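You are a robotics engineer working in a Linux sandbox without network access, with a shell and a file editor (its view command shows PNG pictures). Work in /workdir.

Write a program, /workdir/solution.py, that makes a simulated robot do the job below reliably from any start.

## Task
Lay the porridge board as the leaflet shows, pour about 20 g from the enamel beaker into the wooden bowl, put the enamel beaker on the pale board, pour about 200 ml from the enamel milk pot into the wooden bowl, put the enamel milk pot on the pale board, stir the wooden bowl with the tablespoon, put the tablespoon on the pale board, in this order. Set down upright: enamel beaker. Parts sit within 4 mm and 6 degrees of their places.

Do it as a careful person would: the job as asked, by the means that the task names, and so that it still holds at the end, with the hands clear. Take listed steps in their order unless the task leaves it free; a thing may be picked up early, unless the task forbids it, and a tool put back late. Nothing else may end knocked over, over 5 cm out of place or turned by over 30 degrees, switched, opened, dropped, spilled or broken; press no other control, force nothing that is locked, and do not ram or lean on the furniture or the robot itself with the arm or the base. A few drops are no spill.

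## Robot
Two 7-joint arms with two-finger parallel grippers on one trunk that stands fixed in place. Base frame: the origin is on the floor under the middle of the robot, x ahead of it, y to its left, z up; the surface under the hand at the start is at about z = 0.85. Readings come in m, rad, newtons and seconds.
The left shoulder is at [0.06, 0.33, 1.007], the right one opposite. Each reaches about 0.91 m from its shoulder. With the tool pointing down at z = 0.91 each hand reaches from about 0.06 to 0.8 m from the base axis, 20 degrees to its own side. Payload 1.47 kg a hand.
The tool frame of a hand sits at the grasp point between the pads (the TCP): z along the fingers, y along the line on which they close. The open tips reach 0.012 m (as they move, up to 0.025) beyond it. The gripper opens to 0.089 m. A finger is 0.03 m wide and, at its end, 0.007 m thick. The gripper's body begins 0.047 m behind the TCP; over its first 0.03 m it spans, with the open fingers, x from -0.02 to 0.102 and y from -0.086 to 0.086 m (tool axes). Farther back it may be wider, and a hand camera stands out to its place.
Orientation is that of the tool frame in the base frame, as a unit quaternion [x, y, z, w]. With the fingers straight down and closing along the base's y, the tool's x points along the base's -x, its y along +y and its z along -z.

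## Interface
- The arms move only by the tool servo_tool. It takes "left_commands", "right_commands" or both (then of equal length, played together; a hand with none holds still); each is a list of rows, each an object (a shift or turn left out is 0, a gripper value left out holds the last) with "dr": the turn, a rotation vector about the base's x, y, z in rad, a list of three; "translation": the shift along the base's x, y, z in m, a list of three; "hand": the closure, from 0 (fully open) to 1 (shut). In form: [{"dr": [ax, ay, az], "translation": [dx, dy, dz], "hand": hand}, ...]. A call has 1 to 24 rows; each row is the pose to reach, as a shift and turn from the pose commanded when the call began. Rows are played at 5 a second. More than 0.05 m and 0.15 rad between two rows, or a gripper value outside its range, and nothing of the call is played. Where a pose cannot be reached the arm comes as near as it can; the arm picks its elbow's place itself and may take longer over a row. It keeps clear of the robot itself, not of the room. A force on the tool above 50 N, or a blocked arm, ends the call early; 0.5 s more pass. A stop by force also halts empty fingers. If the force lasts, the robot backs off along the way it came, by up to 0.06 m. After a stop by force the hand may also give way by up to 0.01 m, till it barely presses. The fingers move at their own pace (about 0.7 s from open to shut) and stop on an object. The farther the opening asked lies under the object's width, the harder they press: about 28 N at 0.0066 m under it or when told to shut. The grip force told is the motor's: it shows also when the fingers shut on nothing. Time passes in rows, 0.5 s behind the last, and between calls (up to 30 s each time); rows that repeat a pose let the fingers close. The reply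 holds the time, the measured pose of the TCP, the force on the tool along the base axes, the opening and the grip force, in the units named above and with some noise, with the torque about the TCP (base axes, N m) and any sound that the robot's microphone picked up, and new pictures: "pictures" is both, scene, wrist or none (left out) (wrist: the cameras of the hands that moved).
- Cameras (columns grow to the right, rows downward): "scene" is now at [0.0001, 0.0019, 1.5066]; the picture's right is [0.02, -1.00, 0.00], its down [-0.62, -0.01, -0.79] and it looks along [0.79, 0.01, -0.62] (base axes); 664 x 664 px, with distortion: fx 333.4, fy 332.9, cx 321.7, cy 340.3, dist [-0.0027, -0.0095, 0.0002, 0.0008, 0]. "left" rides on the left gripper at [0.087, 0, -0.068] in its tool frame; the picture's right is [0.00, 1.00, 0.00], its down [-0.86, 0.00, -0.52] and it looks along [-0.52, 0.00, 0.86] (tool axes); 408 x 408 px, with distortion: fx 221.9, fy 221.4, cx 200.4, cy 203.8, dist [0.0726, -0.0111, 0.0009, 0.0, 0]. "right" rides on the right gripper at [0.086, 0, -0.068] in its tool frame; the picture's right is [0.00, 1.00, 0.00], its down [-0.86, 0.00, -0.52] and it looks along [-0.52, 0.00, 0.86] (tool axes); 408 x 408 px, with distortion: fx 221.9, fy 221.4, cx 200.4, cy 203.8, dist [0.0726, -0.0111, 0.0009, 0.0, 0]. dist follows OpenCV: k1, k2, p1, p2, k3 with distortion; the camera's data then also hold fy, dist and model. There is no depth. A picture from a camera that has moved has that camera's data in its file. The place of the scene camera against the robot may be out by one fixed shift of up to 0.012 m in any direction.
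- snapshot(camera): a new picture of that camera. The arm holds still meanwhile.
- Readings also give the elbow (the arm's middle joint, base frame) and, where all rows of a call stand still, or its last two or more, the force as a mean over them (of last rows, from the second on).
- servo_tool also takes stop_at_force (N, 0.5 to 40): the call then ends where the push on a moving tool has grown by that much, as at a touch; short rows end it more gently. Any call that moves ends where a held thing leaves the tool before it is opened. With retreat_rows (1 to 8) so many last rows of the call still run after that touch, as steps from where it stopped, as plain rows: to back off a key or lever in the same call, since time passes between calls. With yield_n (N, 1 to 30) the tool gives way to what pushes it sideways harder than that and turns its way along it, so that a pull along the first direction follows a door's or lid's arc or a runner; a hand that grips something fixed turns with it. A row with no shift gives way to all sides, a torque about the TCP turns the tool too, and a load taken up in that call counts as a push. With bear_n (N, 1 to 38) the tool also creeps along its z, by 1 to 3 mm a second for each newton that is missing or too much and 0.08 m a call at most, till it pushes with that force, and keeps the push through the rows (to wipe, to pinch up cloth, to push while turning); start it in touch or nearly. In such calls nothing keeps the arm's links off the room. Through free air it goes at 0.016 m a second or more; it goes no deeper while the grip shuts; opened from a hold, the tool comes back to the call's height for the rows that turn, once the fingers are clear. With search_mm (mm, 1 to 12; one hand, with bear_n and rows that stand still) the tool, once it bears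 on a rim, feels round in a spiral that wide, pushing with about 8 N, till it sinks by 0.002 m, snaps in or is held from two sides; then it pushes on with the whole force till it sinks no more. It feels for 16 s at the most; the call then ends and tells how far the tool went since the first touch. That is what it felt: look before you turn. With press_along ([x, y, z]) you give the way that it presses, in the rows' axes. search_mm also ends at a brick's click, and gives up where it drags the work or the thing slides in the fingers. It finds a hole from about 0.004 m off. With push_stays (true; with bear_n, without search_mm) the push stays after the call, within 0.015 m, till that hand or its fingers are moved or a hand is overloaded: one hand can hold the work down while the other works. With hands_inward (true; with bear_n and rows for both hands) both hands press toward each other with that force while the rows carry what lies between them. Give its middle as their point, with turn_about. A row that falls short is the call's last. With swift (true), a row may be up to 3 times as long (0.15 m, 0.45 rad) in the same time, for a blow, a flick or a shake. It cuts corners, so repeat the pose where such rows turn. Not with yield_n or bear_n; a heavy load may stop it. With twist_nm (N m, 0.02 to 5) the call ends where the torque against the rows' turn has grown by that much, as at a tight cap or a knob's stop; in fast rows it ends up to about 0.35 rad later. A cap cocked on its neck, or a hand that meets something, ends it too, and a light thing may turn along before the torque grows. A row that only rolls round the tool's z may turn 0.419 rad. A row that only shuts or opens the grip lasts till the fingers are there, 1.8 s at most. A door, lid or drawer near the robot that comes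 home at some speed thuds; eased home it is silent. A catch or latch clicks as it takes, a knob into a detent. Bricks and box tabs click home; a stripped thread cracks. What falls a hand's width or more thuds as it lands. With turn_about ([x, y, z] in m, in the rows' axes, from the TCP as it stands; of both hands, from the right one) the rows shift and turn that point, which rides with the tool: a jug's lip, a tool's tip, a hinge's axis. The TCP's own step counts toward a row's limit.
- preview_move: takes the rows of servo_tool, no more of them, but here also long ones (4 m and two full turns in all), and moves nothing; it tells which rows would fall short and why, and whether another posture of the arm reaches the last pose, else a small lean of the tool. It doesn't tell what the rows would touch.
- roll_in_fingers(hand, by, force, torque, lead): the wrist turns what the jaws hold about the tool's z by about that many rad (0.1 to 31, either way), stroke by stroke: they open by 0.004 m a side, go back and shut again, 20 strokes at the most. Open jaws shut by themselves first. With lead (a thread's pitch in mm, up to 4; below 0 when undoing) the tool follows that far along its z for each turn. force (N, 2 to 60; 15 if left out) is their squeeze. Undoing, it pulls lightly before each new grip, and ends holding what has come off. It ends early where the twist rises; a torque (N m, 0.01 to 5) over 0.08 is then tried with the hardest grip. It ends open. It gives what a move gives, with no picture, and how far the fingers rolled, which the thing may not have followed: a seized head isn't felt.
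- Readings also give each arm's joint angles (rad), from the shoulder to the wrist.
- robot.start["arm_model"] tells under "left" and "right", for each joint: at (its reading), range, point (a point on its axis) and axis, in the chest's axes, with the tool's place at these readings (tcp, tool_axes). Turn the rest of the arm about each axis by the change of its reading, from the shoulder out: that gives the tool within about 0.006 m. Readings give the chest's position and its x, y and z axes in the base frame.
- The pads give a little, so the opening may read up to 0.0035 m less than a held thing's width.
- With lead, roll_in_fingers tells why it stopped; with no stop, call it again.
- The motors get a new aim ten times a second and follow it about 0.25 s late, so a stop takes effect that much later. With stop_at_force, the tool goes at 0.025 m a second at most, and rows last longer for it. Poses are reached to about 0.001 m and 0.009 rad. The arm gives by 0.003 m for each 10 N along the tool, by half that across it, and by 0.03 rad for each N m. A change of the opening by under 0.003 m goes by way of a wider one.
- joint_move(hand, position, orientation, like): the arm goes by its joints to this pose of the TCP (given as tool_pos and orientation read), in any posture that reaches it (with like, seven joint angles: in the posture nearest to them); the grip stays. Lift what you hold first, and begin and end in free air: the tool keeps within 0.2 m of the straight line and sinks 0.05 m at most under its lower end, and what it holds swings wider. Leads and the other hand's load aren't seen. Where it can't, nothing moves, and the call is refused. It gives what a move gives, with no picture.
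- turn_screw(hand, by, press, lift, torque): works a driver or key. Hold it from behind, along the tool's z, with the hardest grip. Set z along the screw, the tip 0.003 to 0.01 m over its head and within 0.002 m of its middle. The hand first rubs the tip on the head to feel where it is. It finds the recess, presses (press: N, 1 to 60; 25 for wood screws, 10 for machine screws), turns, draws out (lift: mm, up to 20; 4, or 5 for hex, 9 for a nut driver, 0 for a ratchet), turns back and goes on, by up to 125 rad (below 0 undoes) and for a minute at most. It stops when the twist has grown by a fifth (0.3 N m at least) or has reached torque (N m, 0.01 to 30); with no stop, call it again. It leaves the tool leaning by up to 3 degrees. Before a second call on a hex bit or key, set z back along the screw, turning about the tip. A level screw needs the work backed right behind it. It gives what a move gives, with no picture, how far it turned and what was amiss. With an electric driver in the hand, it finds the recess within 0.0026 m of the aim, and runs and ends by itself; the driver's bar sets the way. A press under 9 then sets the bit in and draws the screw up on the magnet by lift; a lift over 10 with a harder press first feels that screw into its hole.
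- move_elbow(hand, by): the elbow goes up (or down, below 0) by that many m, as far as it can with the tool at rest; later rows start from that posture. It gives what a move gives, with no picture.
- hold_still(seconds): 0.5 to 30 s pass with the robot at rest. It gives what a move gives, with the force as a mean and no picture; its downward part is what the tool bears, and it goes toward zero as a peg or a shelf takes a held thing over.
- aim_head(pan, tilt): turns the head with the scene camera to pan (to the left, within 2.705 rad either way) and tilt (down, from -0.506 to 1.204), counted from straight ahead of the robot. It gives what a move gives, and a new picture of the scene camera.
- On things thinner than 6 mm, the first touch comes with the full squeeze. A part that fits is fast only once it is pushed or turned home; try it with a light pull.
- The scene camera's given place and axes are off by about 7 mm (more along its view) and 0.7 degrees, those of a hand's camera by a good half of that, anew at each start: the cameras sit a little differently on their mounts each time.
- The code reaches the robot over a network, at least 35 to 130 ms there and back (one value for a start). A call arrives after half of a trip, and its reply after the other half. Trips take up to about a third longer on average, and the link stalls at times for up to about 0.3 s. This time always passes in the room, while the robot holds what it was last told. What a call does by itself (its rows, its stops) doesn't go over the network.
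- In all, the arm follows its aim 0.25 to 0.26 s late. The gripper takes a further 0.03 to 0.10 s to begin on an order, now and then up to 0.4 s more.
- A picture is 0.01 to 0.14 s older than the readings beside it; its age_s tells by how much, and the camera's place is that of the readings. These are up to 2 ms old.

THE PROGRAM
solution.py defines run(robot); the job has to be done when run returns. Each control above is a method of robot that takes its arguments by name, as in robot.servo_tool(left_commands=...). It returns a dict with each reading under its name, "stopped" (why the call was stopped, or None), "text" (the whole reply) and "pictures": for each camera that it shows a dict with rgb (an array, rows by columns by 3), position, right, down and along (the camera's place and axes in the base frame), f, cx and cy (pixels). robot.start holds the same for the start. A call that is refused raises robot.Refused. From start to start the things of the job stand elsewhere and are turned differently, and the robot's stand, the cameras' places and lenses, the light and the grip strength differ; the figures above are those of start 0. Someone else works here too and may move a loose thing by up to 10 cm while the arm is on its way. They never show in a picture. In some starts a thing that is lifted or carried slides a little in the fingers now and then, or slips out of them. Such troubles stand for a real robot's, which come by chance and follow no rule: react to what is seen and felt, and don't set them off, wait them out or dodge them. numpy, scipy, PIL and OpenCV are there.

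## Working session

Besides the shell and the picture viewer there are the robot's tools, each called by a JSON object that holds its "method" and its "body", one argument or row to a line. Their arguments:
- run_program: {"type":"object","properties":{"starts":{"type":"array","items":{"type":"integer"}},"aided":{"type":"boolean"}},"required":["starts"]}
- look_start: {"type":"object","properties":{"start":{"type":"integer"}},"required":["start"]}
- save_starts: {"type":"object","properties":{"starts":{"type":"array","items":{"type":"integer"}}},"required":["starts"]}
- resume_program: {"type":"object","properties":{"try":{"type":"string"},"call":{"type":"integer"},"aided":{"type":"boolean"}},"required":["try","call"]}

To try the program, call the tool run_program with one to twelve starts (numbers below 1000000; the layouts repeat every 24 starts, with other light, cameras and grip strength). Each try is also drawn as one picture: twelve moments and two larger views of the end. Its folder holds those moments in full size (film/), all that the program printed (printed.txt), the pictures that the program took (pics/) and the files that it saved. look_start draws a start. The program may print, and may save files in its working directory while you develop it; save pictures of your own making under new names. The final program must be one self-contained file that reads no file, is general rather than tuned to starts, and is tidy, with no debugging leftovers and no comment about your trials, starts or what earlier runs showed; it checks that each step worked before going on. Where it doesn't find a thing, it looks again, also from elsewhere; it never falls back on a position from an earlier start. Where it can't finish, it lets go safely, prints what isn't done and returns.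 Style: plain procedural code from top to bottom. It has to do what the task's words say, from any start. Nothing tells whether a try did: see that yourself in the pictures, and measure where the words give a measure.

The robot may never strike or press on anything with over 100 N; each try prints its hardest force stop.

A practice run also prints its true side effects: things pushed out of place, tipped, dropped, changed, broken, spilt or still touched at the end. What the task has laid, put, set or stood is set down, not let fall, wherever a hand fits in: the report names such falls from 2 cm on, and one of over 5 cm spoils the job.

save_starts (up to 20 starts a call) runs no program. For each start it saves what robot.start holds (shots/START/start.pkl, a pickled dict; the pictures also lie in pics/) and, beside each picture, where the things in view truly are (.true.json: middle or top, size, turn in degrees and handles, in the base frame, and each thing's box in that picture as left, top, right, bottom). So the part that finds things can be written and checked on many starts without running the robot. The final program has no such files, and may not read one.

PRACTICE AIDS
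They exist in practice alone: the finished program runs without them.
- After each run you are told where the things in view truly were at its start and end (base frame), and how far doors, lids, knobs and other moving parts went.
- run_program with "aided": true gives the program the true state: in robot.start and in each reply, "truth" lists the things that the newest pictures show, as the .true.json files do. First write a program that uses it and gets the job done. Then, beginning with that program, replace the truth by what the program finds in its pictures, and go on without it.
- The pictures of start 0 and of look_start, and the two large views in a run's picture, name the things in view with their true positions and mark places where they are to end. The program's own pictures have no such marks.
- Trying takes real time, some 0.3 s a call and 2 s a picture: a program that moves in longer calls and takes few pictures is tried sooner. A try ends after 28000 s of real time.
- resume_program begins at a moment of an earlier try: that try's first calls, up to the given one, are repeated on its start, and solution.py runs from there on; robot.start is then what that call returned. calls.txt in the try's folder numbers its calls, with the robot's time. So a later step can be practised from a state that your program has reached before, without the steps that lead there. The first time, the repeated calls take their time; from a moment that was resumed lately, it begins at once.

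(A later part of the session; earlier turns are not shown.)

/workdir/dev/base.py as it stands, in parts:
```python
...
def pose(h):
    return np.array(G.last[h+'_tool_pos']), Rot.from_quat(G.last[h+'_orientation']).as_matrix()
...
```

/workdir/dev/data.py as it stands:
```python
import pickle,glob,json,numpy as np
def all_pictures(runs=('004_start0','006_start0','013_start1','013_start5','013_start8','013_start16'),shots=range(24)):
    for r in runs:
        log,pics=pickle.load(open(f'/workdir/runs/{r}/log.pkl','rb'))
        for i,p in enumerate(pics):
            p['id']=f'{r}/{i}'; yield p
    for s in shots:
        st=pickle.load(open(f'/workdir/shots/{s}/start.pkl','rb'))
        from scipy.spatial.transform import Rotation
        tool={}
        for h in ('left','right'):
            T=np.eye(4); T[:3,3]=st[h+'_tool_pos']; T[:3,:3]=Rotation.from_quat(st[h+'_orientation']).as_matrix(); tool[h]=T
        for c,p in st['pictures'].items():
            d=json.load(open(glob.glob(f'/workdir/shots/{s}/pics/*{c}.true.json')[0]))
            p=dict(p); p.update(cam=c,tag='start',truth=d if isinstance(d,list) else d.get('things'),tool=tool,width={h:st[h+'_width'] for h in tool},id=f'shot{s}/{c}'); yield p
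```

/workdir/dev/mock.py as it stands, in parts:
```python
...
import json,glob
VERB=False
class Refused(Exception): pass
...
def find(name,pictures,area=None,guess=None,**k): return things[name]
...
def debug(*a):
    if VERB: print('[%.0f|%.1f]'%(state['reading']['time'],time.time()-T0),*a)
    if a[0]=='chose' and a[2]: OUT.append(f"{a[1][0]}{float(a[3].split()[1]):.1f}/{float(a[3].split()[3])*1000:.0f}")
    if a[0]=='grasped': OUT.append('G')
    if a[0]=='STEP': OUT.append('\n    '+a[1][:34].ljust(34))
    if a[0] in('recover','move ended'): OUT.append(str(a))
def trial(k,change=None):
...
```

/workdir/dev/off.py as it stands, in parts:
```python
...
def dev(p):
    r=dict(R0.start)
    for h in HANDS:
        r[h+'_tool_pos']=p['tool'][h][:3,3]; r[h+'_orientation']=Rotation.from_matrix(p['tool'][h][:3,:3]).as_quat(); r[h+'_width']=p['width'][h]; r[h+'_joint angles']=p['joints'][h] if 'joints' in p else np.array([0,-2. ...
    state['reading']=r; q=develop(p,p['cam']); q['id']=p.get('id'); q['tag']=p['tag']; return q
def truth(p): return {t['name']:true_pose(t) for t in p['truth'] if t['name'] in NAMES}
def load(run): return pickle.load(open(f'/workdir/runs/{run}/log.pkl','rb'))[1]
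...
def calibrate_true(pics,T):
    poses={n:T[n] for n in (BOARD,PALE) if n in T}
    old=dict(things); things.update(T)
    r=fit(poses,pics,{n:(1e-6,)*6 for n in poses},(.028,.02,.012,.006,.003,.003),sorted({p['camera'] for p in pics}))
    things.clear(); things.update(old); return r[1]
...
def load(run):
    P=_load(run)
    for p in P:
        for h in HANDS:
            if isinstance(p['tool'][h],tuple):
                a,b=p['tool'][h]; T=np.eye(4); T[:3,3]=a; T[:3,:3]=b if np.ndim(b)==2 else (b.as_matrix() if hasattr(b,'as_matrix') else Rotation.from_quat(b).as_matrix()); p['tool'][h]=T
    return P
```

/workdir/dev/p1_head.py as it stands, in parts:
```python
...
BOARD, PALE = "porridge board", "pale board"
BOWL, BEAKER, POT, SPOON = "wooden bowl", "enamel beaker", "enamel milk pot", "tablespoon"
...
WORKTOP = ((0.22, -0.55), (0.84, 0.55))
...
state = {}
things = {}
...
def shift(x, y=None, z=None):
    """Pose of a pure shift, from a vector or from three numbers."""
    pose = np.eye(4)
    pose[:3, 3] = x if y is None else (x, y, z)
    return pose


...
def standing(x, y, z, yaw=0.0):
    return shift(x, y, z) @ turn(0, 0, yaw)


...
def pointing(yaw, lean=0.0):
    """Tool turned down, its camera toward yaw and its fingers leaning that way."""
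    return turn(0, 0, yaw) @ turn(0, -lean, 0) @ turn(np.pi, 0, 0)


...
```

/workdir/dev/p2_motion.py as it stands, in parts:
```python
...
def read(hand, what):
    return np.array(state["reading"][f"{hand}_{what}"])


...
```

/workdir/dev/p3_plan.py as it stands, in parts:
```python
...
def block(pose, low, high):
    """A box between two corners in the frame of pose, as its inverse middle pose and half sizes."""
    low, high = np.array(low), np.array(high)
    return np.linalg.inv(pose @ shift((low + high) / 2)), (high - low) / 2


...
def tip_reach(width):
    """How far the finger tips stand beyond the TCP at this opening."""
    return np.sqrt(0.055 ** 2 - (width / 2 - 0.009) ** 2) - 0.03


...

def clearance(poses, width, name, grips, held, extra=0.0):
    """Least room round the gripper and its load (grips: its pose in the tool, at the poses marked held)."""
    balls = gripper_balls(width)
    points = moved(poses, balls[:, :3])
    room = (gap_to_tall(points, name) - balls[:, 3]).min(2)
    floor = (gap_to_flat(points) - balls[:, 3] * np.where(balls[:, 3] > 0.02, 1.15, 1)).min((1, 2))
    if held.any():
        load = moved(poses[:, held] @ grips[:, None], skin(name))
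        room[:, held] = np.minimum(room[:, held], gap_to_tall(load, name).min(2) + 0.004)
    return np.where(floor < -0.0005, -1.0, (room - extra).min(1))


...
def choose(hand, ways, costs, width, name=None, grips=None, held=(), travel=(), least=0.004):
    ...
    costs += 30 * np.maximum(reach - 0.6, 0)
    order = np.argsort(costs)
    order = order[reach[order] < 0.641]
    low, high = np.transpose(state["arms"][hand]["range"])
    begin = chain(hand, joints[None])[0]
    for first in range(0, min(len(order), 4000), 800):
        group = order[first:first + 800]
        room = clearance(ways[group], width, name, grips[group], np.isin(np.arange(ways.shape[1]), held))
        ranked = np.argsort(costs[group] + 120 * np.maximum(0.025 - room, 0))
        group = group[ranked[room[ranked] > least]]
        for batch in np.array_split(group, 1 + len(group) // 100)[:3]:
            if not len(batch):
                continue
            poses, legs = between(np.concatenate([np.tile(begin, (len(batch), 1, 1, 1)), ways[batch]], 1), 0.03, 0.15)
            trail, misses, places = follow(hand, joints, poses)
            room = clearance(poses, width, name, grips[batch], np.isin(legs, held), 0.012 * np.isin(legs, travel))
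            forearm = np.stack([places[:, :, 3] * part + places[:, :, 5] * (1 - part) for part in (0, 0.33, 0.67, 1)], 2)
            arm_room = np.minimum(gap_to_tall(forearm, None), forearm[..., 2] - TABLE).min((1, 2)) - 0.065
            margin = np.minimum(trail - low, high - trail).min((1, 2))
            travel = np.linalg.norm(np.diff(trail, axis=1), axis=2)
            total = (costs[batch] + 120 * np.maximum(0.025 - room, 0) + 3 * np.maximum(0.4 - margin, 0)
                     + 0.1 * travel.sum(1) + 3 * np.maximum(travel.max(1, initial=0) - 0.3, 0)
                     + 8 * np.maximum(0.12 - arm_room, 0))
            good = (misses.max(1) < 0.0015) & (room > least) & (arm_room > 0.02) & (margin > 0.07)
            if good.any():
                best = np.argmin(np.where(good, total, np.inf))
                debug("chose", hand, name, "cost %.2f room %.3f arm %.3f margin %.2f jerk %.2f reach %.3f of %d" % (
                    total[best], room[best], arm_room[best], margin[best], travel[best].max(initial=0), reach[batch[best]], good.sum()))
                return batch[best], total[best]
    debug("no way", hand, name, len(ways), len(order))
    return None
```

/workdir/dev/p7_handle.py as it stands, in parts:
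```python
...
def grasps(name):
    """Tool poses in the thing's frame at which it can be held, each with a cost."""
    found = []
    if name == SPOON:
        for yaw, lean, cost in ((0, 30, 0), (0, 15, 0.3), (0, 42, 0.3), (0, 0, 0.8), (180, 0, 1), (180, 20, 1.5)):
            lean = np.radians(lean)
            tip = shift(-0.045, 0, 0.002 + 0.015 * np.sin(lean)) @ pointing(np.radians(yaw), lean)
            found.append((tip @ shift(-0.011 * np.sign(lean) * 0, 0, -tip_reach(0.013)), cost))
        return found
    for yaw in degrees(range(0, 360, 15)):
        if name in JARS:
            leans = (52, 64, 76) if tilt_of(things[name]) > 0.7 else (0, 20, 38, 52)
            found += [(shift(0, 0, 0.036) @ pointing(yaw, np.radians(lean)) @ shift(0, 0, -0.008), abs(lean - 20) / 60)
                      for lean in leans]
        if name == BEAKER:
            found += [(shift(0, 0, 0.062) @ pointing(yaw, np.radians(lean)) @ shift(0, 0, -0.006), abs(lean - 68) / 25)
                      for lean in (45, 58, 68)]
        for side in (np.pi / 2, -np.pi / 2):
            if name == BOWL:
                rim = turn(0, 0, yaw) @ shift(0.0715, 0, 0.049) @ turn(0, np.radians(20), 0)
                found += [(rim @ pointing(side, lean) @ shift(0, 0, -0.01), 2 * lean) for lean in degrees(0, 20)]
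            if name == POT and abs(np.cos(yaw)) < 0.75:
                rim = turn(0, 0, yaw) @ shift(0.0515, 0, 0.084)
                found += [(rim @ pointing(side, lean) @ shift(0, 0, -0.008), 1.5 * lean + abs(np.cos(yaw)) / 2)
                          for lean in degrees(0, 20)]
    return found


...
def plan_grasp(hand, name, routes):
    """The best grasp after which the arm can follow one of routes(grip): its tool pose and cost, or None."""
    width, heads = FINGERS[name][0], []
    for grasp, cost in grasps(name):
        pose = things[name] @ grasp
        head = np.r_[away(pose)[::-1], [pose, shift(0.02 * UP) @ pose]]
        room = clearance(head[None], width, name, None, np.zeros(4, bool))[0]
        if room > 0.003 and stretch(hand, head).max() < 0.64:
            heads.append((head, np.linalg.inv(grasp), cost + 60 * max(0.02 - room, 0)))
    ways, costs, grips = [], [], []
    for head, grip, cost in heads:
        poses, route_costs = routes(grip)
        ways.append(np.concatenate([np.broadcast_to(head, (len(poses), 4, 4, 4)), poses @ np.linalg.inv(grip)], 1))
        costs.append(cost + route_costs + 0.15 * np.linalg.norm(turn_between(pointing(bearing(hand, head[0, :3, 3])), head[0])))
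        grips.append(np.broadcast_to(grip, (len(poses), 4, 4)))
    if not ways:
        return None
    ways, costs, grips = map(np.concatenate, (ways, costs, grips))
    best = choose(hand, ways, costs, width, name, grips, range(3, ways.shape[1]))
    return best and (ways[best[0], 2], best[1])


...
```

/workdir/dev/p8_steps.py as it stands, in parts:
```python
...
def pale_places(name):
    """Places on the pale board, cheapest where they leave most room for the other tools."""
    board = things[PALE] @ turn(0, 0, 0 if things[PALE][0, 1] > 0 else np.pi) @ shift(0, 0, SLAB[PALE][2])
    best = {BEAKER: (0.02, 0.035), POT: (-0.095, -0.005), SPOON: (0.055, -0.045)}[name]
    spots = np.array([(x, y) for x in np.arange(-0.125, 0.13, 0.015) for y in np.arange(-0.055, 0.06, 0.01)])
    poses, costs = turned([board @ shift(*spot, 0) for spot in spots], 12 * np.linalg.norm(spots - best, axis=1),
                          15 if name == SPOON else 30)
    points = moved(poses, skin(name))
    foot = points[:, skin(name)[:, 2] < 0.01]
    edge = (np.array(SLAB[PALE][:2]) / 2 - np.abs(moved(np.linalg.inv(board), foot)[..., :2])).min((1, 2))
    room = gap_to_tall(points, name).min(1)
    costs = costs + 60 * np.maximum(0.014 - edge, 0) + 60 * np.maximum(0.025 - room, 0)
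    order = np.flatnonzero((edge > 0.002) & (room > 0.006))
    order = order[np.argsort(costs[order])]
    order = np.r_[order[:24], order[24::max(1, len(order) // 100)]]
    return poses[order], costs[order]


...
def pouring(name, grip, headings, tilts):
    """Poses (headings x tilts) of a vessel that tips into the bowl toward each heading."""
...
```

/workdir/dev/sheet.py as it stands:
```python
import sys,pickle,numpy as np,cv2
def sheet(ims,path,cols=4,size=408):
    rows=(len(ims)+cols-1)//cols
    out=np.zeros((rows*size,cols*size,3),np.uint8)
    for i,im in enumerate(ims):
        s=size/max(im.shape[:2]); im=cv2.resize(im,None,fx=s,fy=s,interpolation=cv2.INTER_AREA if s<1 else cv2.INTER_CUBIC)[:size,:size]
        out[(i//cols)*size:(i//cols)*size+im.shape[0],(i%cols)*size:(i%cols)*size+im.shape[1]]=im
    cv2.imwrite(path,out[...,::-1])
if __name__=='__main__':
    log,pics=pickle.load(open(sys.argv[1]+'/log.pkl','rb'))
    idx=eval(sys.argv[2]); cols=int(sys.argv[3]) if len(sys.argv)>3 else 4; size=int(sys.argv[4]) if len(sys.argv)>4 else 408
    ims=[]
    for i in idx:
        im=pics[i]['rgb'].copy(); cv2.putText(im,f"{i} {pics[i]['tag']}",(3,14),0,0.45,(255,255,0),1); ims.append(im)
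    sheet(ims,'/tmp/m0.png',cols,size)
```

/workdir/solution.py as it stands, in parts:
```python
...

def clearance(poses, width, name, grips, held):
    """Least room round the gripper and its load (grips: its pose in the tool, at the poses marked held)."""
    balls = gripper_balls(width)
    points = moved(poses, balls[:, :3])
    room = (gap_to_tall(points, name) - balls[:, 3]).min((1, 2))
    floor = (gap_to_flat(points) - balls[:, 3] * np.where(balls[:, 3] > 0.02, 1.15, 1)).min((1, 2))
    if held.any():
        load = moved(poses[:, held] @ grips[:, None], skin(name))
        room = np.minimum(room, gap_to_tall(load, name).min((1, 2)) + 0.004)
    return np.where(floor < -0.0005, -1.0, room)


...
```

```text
[97|23.1] grasped enamel beaker 0.052000000000000005 [-0.  0. -0.]
[98|23.5] chose left enamel beaker cost 2.88 room 0.006 arm 0.120 margin 0.90 jerk 0.22 reach 0.558 of 7
[110|23.8] STEP put the enamel beaker on the pale board
[110|24.7] chose left enamel beaker cost 1.06 room 0.044 arm 0.091 margin 0.94 jerk 0.15 reach 0.486 of 29
[116|24.8] move ended left None 0.023000016004765145 [ 0.2249  0.5027 -0.0443  1.7468 -1.6906  0.4094  2.0022]
[116|24.8] lowered enamel beaker 0.0000 [ 0. -0.] False
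[119|24.9] chose left None cost 0.21 room 0.074 arm 0.190 margin 1.22 jerk 0.23 reach 0.491 of 25
[121|25.0] on pale? enamel beaker [0.01  0.035 0.011]
[121|25.0] STEP pour 200 ml from the enamel milk pot
[126|26.2] chose left enamel milk pot cost 3.40 room 0.015 arm 0.135 margin 0.85 jerk 0.23 reach 0.621 of 46
[126|26.4] chose left None cost 0.91 room 0.083 arm 0.243 margin 0.84 jerk 0.17 reach 0.525 of 26
[130|27.5] chose left enamel milk pot cost 3.13 room 0.016 arm 0.138 margin 0.87 jerk 0.20 reach 0.622 of 45
[135|27.6] grasped enamel milk pot 0.0085 [-0.  0. -0.]
[136|27.9] chose left enamel milk pot cost 2.32 room 0.016 arm 0.138 margin 0.87 jerk 0.20 reach 0.622 of 8
[147|28.1] STEP put the enamel milk pot on the pale board
[147|29.1] chose left enamel milk pot cost 0.87 room 0.031 arm 0.175 margin 0.92 jerk 0.12 reach 0.549 of 42
[153|29.2] move ended left None 0.023000012101779113 [-0.2765  0.3584  0.3807  1.7671 -0.124   0.6963 -0.0688]
[153|29.2] lowered enamel milk pot 0.0000 [-0.  0.] False
[156|29.3] chose left None cost 0.06 room 0.080 arm 0.260 margin 1.10 jerk 0.06 reach 0.439 of 35
[157|29.3] on pale? enamel milk pot [-0.095 -0.015  0.011]
[157|29.3] STEP stir the wooden bowl
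[162|30.2] chose right tablespoon cost 3.83 room 0.018 arm 0.191 margin 0.93 jerk 0.15 reach 0.557 of 25
[162|30.3] chose right None cost 0.12 room 0.113 arm 0.263 margin 0.63 jerk 0.11 reach 0.317 of 34
[164|31.1] chose right tablespoon cost 3.81 room 0.018 arm 0.191 margin 0.67 jerk 0.15 reach 0.557 of 25
[170|31.2] grasped tablespoon 0.012 [-0. -0. -0.]
[171|31.8] chose right tablespoon cost 1.95 room 0.025 arm 0.199 margin 0.97 jerk 0.13 reach 0.542 of 33
[179|31.9] move ended right None 0.02300000908889958 [ 0.233   0.329   0.9776  2.0676 -0.3449  0.915  -1.2173]
[179|31.9] lowered tablespoon 0.0000 [-0. -0.] False
[187|33.0] chose left tablespoon cost 3.63 room 0.011 arm 0.182 margin 0.21 jerk 0.17 reach 0.575 of 17
[187|33.2] chose left None cost 0.62 room 0.131 arm 0.233 margin 0.42 jerk 0.09 reach 0.246 of 20
[189|34.2] chose left tablespoon cost 3.52 room 0.010 arm 0.182 margin 0.21 jerk 0.19 reach 0.599 of 17
[195|34.2] grasped tablespoon 0.012 [-0.  0.  0.]
[195|34.6] chose left tablespoon cost 2.84 room 0.010 arm 0.206 margin 0.28 jerk 0.19 reach 0.599 of 41
[202|34.7] STEP put the tablespoon on the pale board
[202|34.9] chose left tablespoon cost 6.04 room 0.005 arm 0.098 margin 0.97 jerk 0.14 reach 0.625 of 2
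[208|35.0] move ended left None 0.023000011062735345 [-0.0088  0.8151  0.5533  1.1921 -0.6895  1.2706  1.7176]
[208|35.0] lowered tablespoon 0.0000 [-0.  0.] False
[210|35.1] chose left None cost 0.23 room 0.042 arm 0.195 margin 1.11 jerk 0.19 reach 0.453 of 27
[213|35.2] on pale? tablespoon [0.025 0.005 0.011]
0 sim 218 cpu 35 
    lay the wooden bowl on the porridg l0.4/30 r0.9/47 l0.4/30 G l0.1/46 ('move ended', 'left', None, np.float64(0.02300002020130518), array([-0.3224, -0.2526,  0.701 ,  2.5034,  0.5629,  0.5745,  0.7369])) 
    lay the raspberry jar on the porri l0.5/28 l0.5/28 G l0.6/28 ('move ended', 'left', None, np.float64(0.021000010280262885), array([ 0.0162,  0.4371,  0.6319,  1.8775, -0.1653,  0.5946, -0.3629])) 
    lay the hazelnut jar on the porrid l1.4/24 l1.2/24 G l0.9/24 ('move ended', 'left', None, np.float64(0.021000006871853508), array([ 0.5741,  0.3506,  0.4194,  1.9192, -0.9487,  1.0831,  2.0406])) 
    pour 20 g from the enamel beaker   l3.2/14 l4.1/6 G l2.9/6 
    put the enamel beaker on the pale  l1.1/44 ('move ended', 'left', None, np.float64(0.023000016004765145), array([ 0.2249,  0.5027, -0.0443,  1.7468, -1.6906,  0.4094,  2.0022])) 
    pour 200 ml from the enamel milk p l3.4/15 l3.1/16 G l2.3/16 
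    put the enamel milk pot on the pal l0.9/31 ('move ended', 'left', None, np.float64(0.023000012101779113), array([-0.2765,  0.3584,  0.3807,  1.7671, -0.124 ,  0.6963, -0.0688])) 
    stir the wooden bowl               r3.8/18 r3.8/18 G r1.9/25 ('move ended', 'right', None, np.float64(0.02300000908889958), array([ 0.233 ,  0.329 ,  0.9776,  2.0676, -0.3449,  0.915 , -1.2173])) l3.6/11 l3.5/10 G l2.8/10 
    put the tablespoon on the pale boa l6.0/5 ('move ended', 'left', None, np.float64(0.023000011062735345), array([-0.0088,  0.8151,  0.5533,  1.1921, -0.6895,  1.2706,  1.7176]))
```

```bash
cd /workdir && python3 - <<'E'
s=open('dev/p3_plan.py').read()
s=s.replace('''def clearance(poses, width, name, grips, held, extra=0.0):
    """Least room round the gripper and its load (grips: its pose in the tool, at the poses marked held)."""''','''def clearance(poses, width, name, grips, held):
    """Room round the gripper and its load (grips: its pose in the tool, at the poses marked held) at each pose."""''')
s=s.replace('''    return np.where(floor < -0.0005, -1.0, (room - extra).min(1))''','''    return np.where(floor[:, None] < -0.0005, -1.0, room)


def crowding(room):
    """Cost of the tight spots along each way."""
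    lack = np.maximum(0.025 - room, 0)
    return 70 * lack.max(1) + 150 * lack.mean(1)''')
s=s.replace('''        ranked = np.argsort(costs[group] + 120 * np.maximum(0.025 - room, 0))
        group = group[ranked[room[ranked] > least]]''','''        ranked = np.argsort(costs[group] + crowding(room))
        group = group[ranked[room[ranked].min(1) > least]]''')
s=s.replace('np.isin(legs, held), 0.012 * np.isin(legs, travel))','np.isin(legs, held)) - 0.012 * np.isin(legs, travel)')
s=s.replace('costs[batch] + 120 * np.maximum(0.025 - room, 0) + 3','costs[batch] + crowding(room) + 3').replace('(room > least) & (arm','(room.min(1) > least) & (arm').replace('total[best], room[best],','total[best], room[best].min(),')
s=s.replace('            travel = np.linalg.norm(np.diff(trail, axis=1), axis=2)','            motion = np.linalg.norm(np.diff(trail, axis=1), axis=2)').replace('0.1 * travel.sum(1) + 3 * np.maximum(travel.max(1, initial=0)','0.1 * motion.sum(1) + 3 * np.maximum(motion.max(1, initial=0)').replace('travel[best].max(initial=0)','motion[best].max(initial=0)')
open('dev/p3_plan.py','w').write(s)
s=open('dev/p7_handle.py').read()
s=s.replace('np.zeros(4, bool))[0]','np.zeros(4, bool)).min()').replace('cost + 60 * max(0.02 - room, 0)','cost + 30 * max(0.02 - room, 0)').replace('shift(-0.011 * np.sign(lean) * 0, 0, -tip_reach(0.013))','shift(0, 0, -tip_reach(0.013))')
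open('dev/p7_handle.py','w').write(s)
s=open('dev/p8_steps.py').read()
s=s.replace('{BEAKER: (0.02, 0.035), POT: (-0.095, -0.005), SPOON: (0.055, -0.045)}','{BEAKER: (-0.02, 0.035), POT: (0.09, -0.01), SPOON: (-0.05, -0.04)}')
open('dev/p8_steps.py','w').write(s)
s=open('dev/mock.py').read()
s=s.replace("    if a[0] in('recover','move ended'): OUT.append(str(a))","    if a[0]=='recover' or a[0]=='move ended' and not 0.02<a[3]<0.024: OUT.append(str(a[:4]))\n    if a[0]=='on pale?': OUT.append('(%.0f,%.0f)'%tuple(1000*a[2][:2]))").replace("OUT.append('\\n    '+a[1][:34].ljust(34))","OUT.append('|')")
s=s.replace("if a[0]=='chose' and a[2]: OUT.append(","if a[0]=='chose' and a[2]: LAST[:]=(").replace("*1000:.0f}\")","*1000:.0f}\",)").replace("if a[0]=='grasped': OUT.append('G')","if a[0]=='grasped': OUT.append('G'+LAST[0])\n    if a[0]=='lowered': OUT.append('P'+LAST[0])").replace("VERB=False","VERB=False; LAST=[]")
open('dev/mock.py','w').write(s)
E
export OMP_NUM_THREADS=1 OPENBLAS_NUM_THREADS=1; (python3 dev/mock.py "range(0,24,2)" > /tmp/a.txt 2>&1 &  python3 dev/mock.py "range(1,24,2)" > /tmp/b.txt 2>&1; wait); cat /tmp/a.txt /tmp/b.txt
```

```text
0 sim 242 cpu 32 | Gl0.4/30 Pl0.1/46 | Gl0.5/28 Pl0.6/28 | Gl1.2/24 Pl0.8/24 | Gl3.2/6 | Pl0.8/44 (-20,35) | Gl2.8/15 | Pl0.6/37 (85,-15) | Gr3.4/18 Pr1.9/25 Gl2.8/10 | Pl2.3/39 (116,-434) Gl4.7/10 Pl5.2/8 (-35,5)
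2 sim 219 cpu 25 | Gl0.5/53 Pl0.2/53 | Gl0.6/25 Pl0.3/23 | Gl1.2/23 Pl1.5/24 | Gl4.7/6 | Pl1.1/44 (-20,35) | Gl2.5/15 | Pl1.2/31 (85,-15) | Gr1.8/31 Pr1.7/47 Gl3.1/11 | Pl4.6/2 (-50,-45)
4 sim 248 cpu 37 | Gl0.4/30 Pl0.2/30 | Gl0.4/28 Pl0.6/28 | Gl0.6/24 Pl0.6/24 | ('move ended', 'left', None, np.float64(0.01736105010857876)) Gl4.0/6 | Pl1.0/44 (-20,35) | Gr1.4/47 Pr1.6/45 Gl1.4/15 | Pl1.6/37 (85,-15) | Gl3.4/11 | Pl2.9/34 (-25,-300) Gl3.8/10 Pl4.5/8 (-35,5)
6 sim 224 cpu 35 | Gl0.4/30 Pl0.2/42 | Gl0.5/28 Pl0.7/28 | Gl0.9/24 Pl0.7/24 | Gl1.9/18 | Pl1.2/37 (-20,35) | Gl2.4/16 | Pl0.8/32 (100,-15) | ('move ended', 'left', None, np.float64(0.3884604279960891)) Gl2.4/11 | Pl3.1/35 (-57,-371) Gl4.3/10 Pl4.7/8 (-35,5)
8 sim 250 cpu 27 | Gl0.4/27 Pl0.2/25 | Gl1.3/27 Pl1.7/21 | Gl3.7/23 Pl2.3/23 | Gl3.4/6 | Pl0.9/44 (-20,35) | Gl2.5/15 | Pl0.6/37 (85,-15) | Gr1.8/36 Pr1.6/49 Gl3.1/10 | Pl1.8/40 (135,-420) Gl4.9/5 Pl5.3/5 (-35,5)
10 sim 217 cpu 24 | Gl0.5/30 Pl0.2/40 | Gl0.5/28 Pl0.6/28 | Gl1.5/18 Pl1.9/16 | Gl3.6/6 | Pl1.2/44 (-20,35) | Gl2.1/16 | Pl0.7/37 (85,-5) | Gr2.8/56 Pr1.6/28 Gl2.8/10 | Pl5.3/9 (-50,-35)
12 sim 230 cpu 31 | Gl0.4/27 Pl0.1/30 | Gl0.5/28 Pl0.6/28 | Gl2.5/10 Pl2.1/10 | Gl3.4/6 | Pl1.1/44 (-20,35) | Gl2.3/15 | Pl1.7/37 (85,-15) | Gl2.4/11 | Pl2.8/32 (198,-428) Gl4.4/10 Pl4.9/8 (-35,5)
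14 sim 219 cpu 34 | Gl0.4/30 Pl0.1/34 | Gl0.4/25 Pl0.6/28 | Gl1.3/24 Pl0.9/24 | Gl4.7/6 | Pl1.2/44 (-20,25) | Gl2.4/16 | Pl0.7/37 (85,-15) | Gr2.4/14 Pr1.6/32 Gl3.1/10 | Pl5.1/8 (-65,-15)
Stopped: neither hand can get at the raspberry jar.
Not done: lay the raspberry jar on the porridge board.
Not done: lay the hazelnut jar on the porridge board.
Not done: pour 20 g from the enamel beaker.
Not done: put the enamel beaker on the pale board.
Not done: pour 200 ml from the enamel milk pot.
Not done: put the enamel milk pot on the pale board.
Not done: stir the wooden bowl.
Not done: put the tablespoon on the pale board.
16 sim 31 cpu 6 | Gl0.4/41 Pl0.2/59 | ('recover', Trouble('neither hand can get at the raspberry jar'))
18 sim 243 cpu 36 | Gl0.4/29 Pl0.2/23 | Gl0.5/28 Pl0.6/28 | Gl0.6/24 Pl0.6/24 | Gl3.6/6 | Pl0.8/44 (-20,35) | Gl2.2/16 | Pl1.2/31 (85,-15) | Gr2.8/31 Pr2.0/41 Gl3.1/10 | Pl2.3/36 (205,-420) Gl4.7/5 Pl5.0/5 (-35,5)
Stopped: the enamel beaker could not be taken.
Not done: pour 20 g from the enamel beaker.
Not done: put the enamel beaker on the pale board.
Not done: pour 200 ml from the enamel milk pot.
Not done: put the enamel milk pot on the pale board.
Not done: stir the wooden bowl.
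Not done: put the tablespoon on the pale board.
20 sim 158 cpu 33 | Gl0.4/30 Pl0.1/39 | Gl0.6/27 Pl0.8/28 | Gl0.9/18 Pl1.2/18 | ('move ended', 'left', None, np.float64(0.41992924137812715)) ('move ended', 'left', None, np.float64(0.41992924137812715)) ('move ended', 'left', None, np.float64(0.41992924137812715)) ('move ended', 'left', None, np.float64(0.41992924137812715)) ('move ended', 'left', None, np.float64(0.41992924137812715)) ('move ended', 'left', None, np.float64(0.41992924137812715)) ('move ended', 'left', None, np.float64(0.41992924137812715)) ('recover', Trouble('the enamel beaker could not be taken')) ('move ended', 'left', None, np.float64(0.41992924137812715))
Stopped: the enamel beaker could not be taken.
Not done: pour 20 g from the enamel beaker.
Not done: put the enamel beaker on the pale board.
Not done: pour 200 ml from the enamel milk pot.
Not done: put the enamel milk pot on the pale board.
Not done: stir the wooden bowl.
Not done: put the tablespoon on the pale board.
22 sim 163 cpu 25 | Gl0.4/31 Pl0.2/32 | Gl0.4/29 Pl0.7/37 | Gl1.1/23 Pl1.1/23 | ('recover', Trouble('the enamel beaker could not be taken'))
1 sim 222 cpu 31 | Gl0.4/31 Pl0.2/40 | Gl0.5/28 Pl0.7/28 | Gl0.9/24 Pl1.1/24 | Gl3.0/12 | Pl1.5/23 (-20,35) | Gl3.3/15 | Pl1.2/37 (85,-15) | Gr1.9/27 Pr2.1/40 Gl3.3/11 | Pl4.6/2 (-50,-45)
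3 sim 245 cpu 31 | Gl0.4/40 Pl0.2/54 | Gl0.4/32 Pl0.3/26 | Gl0.9/24 Pl0.9/24 | Gl3.6/6 | Pl1.2/44 (-20,35) | Gl2.7/16 | Pl0.8/31 (85,-15) | Gr2.2/19 Pr1.9/37 Gl3.0/11 | Pl2.5/34 (-4,-295) Gl4.3/15 Pl3.5/15 (-65,-15)
5 sim 273 cpu 35 | Gl0.4/30 Pl0.2/45 | Gr3.8/17 Pr2.0/29 Gr0.6/27 Pr0.7/27 | Gl1.0/24 Pl0.6/24 | Gl3.9/6 | Pl0.7/44 (-20,35) | Gl2.6/16 | Pl0.7/37 (85,-15) | Gr3.2/30 Pr2.4/36 Gl3.4/11 | Pl2.7/33 (-117,-366) Gl5.2/5 Pl5.5/5 (-35,5)
7 sim 242 cpu 34 | Gl0.4/32 Pl0.1/41 | Gl0.4/29 Pl0.6/29 | Gl1.0/24 Pl1.1/24 | Gl3.9/6 | Pl0.7/44 (-20,35) | Gl2.2/16 | Pl1.3/31 (85,-15) | Gr2.5/57 Pr2.2/45 Gl3.0/11 | Pl2.3/33 (4,-318) Gl4.0/10 Pl4.6/8 (-35,5)
9 sim 245 cpu 32 | Gl0.4/30 Pl0.2/51 | Gl3.6/7 Pl3.0/5 | Gl0.5/24 Pl0.7/24 | Gl3.1/18 | Pl1.6/23 (-20,35) | Gr1.7/47 Pr1.7/45 Gl1.7/15 | Pl2.1/37 (85,-15) | Gr2.6/20 Pr2.2/35 Gl3.2/11 | Pl4.7/2 (-50,-45)
11 sim 220 cpu 26 | Gl0.4/55 Pl0.2/53 | Gl0.5/28 Pl0.7/28 | Gl0.5/24 Pl0.6/24 | Gl4.3/6 | Pl1.2/44 (-20,35) | Gl2.2/16 | Pl1.4/37 (85,-15) | Gr3.0/44 Pr1.7/25 Gl3.1/10 | Pl4.7/2 (-50,-45)
13 sim 244 cpu 35 | Gl0.4/30 Pl0.2/43 | Gl1.1/31 Pl0.6/29 | Gl1.2/13 Pl1.2/13 | Gl2.4/18 | Pl2.1/44 (-20,35) | Gl2.5/15 | Pl0.8/37 (85,-15) | Gr4.6/49 Pr3.3/37 Gl3.0/10 | Pl2.4/36 (-78,-304) Gl3.8/10 Pl4.4/8 (-35,5)
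15 sim 201 cpu 31 | Gl0.4/30 Pl0.2/51 | Gl0.6/28 Pl0.9/27 | Gl0.6/24 Pl0.7/24 | Gl3.6/6 | Pl1.4/44 (-20,25) | Gl2.2/16 | Pl1.3/26 (100,-5) | Gl3.5/11 | Pl5.7/4 (-50,-45)
17 sim 223 cpu 29 | Gl0.4/27 Pl0.4/27 | Gl0.5/28 Pl0.6/28 | Gl0.5/24 Pl0.6/24 | Gl4.6/6 | Pl1.4/44 (-20,35) | Gl3.1/16 | Pl1.3/37 (85,-15) | Gr1.8/21 Pr1.6/40 Gl3.1/10 | Pl4.7/2 (-50,-45)
19 sim 246 cpu 32 | Gl0.4/30 Pl0.2/48 | Gl0.5/28 Pl0.7/28 | Gl0.7/24 Pl0.8/24 | Gl4.2/6 | Pl1.3/44 (-20,25) | Gl2.5/15 | Pl1.4/37 (85,-15) | Gr1.6/30 Pr1.6/46 Gl3.1/10 | Pl1.8/40 (151,-422) Gl4.9/5 Pl5.2/5 (-50,5)
Stopped: the enamel beaker could not be taken.
Not done: pour 20 g from the enamel beaker.
Not done: put the enamel beaker on the pale board.
Not done: pour 200 ml from the enamel milk pot.
Not done: put the enamel milk pot on the pale board.
Not done: stir the wooden bowl.
Not done: put the tablespoon on the pale board.
21 sim 158 cpu 37 | Gl0.4/30 Pl0.1/47 | Gl0.8/22 Pl0.9/22 | Gl1.7/10 Pl1.9/10 | ('recover', Trouble('the enamel beaker could not be taken'))
23 sim 302 cpu 39 | Gl0.4/30 Pl0.2/40 | Gl0.6/26 Pl0.6/26 | Gl1.8/13 Pl1.6/13 | Gr2.3/21 Pr1.1/29 Gl2.2/18 | Pl1.1/44 (-20,35) | Gr0.9/47 Pr0.9/45 Gl2.0/15 | Pl3.9/24 (55,-25) | Gr2.5/48 Pr1.6/36 Gl2.8/10 | Pl1.9/37 (-18,-368) Gl4.8/10 Pl5.5/8 (-50,15)
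```

```bash
cd /workdir && export OMP_NUM_THREADS=1 OPENBLAS_NUM_THREADS=1; (python3 dev/mock.py "[20]" v | sed -n '/pour 20 g/,$p' | head -14 > /tmp/a.txt &  python3 dev/mock.py "[6]" v | sed -n '/STEP stir/,$p' | head -8 > /tmp/b.txt; wait); cat /tmp/a.txt /tmp/b.txt; cat > /tmp/t16.py <<'E'
exec(open('/workdir/dev/off.py').read())
P=load('013_start16'); pic=dev(P[0]); T=truth(P[0]); calibrate_true([pic],T); print(find(PALE,[pic],WORKTOP))
E
python3 /tmp/t16.py
```

```text
[81|12.7] STEP pour 20 g from the enamel beaker
[86|13.5] chose left enamel beaker cost 2.90 room 0.012 arm 0.050 margin 0.69 jerk 0.25 reach 0.586 of 19
[86|13.6] chose left None cost 0.42 room 0.072 arm 0.230 margin 0.87 jerk 0.33 reach 0.553 of 21
[90|14.3] no way left enamel beaker 192 68
[92|14.4] move ended left None 0.41992924137812715 [-0.6461  0.2104  1.4446  2.4684 -0.204   0.8788  0.2098]
[95|15.1] chose left enamel beaker cost 2.90 room 0.012 arm 0.050 margin 0.69 jerk 0.25 reach 0.586 of 19
[95|15.3] chose left None cost 0.42 room 0.072 arm 0.230 margin 0.87 jerk 0.33 reach 0.553 of 21
[99|16.0] no way left enamel beaker 192 68
[101|16.0] move ended left None 0.41992924137812715 [-0.6461  0.2104  1.4446  2.4684 -0.204   0.8788  0.2098]
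[104|16.8] chose left enamel beaker cost 2.90 room 0.012 arm 0.050 margin 0.69 jerk 0.25 reach 0.586 of 19
[104|17.0] chose left None cost 0.42 room 0.072 arm 0.230 margin 0.87 jerk 0.33 reach 0.553 of 21
[108|17.7] no way left enamel beaker 192 68
[110|17.7] move ended left None 0.41992924137812715 [-0.6461  0.2104  1.4446  2.4684 -0.204   0.8788  0.2098]
[113|18.5] chose left enamel beaker cost 2.90 room 0.012 arm 0.050 margin 0.69 jerk 0.25 reach 0.586 of 19
[159|20.6] STEP stir the wooden bowl
[161|20.6] move ended left None 0.3884604279960891 [-1.3015 -0.0103  1.6415  2.5505 -0.0384  0.6189  0.0323]
[164|21.6] chose left tablespoon cost 2.44 room 0.010 arm 0.149 margin 0.76 jerk 0.19 reach 0.613 of 96
[164|21.7] chose left None cost 0.97 room 0.115 arm 0.204 margin 0.80 jerk 0.23 reach 0.545 of 23
[168|22.4] chose left tablespoon cost 2.35 room 0.011 arm 0.172 margin 1.00 jerk 0.28 reach 0.613 of 88
[175|22.5] grasped tablespoon 0.012 [-0.  0. -0.]
[176|22.8] chose left tablespoon cost 2.00 room 0.011 arm 0.203 margin 1.00 jerk 0.12 reach 0.613 of 44
[183|22.9] STEP put the tablespoon on the pale board
[0|1]    rated pale board 0.9 [0.7217 0.3354 0.858 ] 90 0
[0|1]    rated pale board 0.9 [0.7217 0.3354 0.858 ] 90 0
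[0|1]    rated pale board 0.76 [0.722  0.3939 0.858 ] 90 0
[[ 0.0056 -1.     -0.      0.7217]
 [ 1.      0.0056 -0.      0.3354]
 [ 0.     -0.      1.      0.85  ]
 [ 0.      0.      0.      1.    ]]
```

```bash
cd /workdir && cat > /tmp/t17.py <<'E'
__name__='x'
exec(open('/workdir/dev/mock.py').read())
things.update({BOWL:standing(0.5,0.1,0.857)}); state['surroundings']=[block(np.eye(4),(2,2,0),(3,3,1))]
for name,g in ((BEAKER,shift(0, 0, 0.062) @ pointing(0, np.radians(68)) @ shift(0, 0, -0.006)),(BEAKER,shift(0, 0, 0.062) @ pointing(0, np.radians(58)) @ shift(0, 0, -0.006)),(POT,shift(0.0515,0,0.084)@pointing(np.pi/2,0)@shift(0,0,-0.008))):
    grip=np.linalg.inv(g); tl=range(0,120 if name==BEAKER else 90,8)
    P=pouring(name,grip,[0],tl)@g
    print(clearance(P,0.05,name,grip[None],np.zeros(len(tl),bool))); print(clearance(P,0.05,name,grip[None],np.ones(len(tl),bool)))
E
python3 /tmp/t17.py
```

```text
[[0.0712 0.0665 0.0626 0.0595 0.0571 0.0554 0.0542 0.0535 0.0515 0.048  0.0447 0.0414 0.0465 0.0388 0.0285]]
[[0.029  0.0258 0.0247 0.0225 0.0199 0.017  0.0175 0.0223 0.0271 0.031  0.0343 0.0359 0.0407 0.0388 0.0285]]
[[0.0692 0.0649 0.0614 0.0587 0.0568 0.0556 0.0549 0.0546 0.053  0.0498 0.0467 0.0423 0.0304 0.0197 0.0096]]
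[[0.029  0.0258 0.0247 0.0225 0.0199 0.017  0.0175 0.0223 0.0271 0.031  0.0343 0.0359 0.0304 0.0197 0.0096]]
[[0.0874 0.0912 0.0954 0.1    0.1052 0.1111 0.1151 0.1153 0.1098 0.0942 0.0786 0.0621]]
[[0.0186 0.016  0.0164 0.0194 0.0205 0.0231 0.025  0.0232 0.0235 0.025  0.0271 0.0297]]
```

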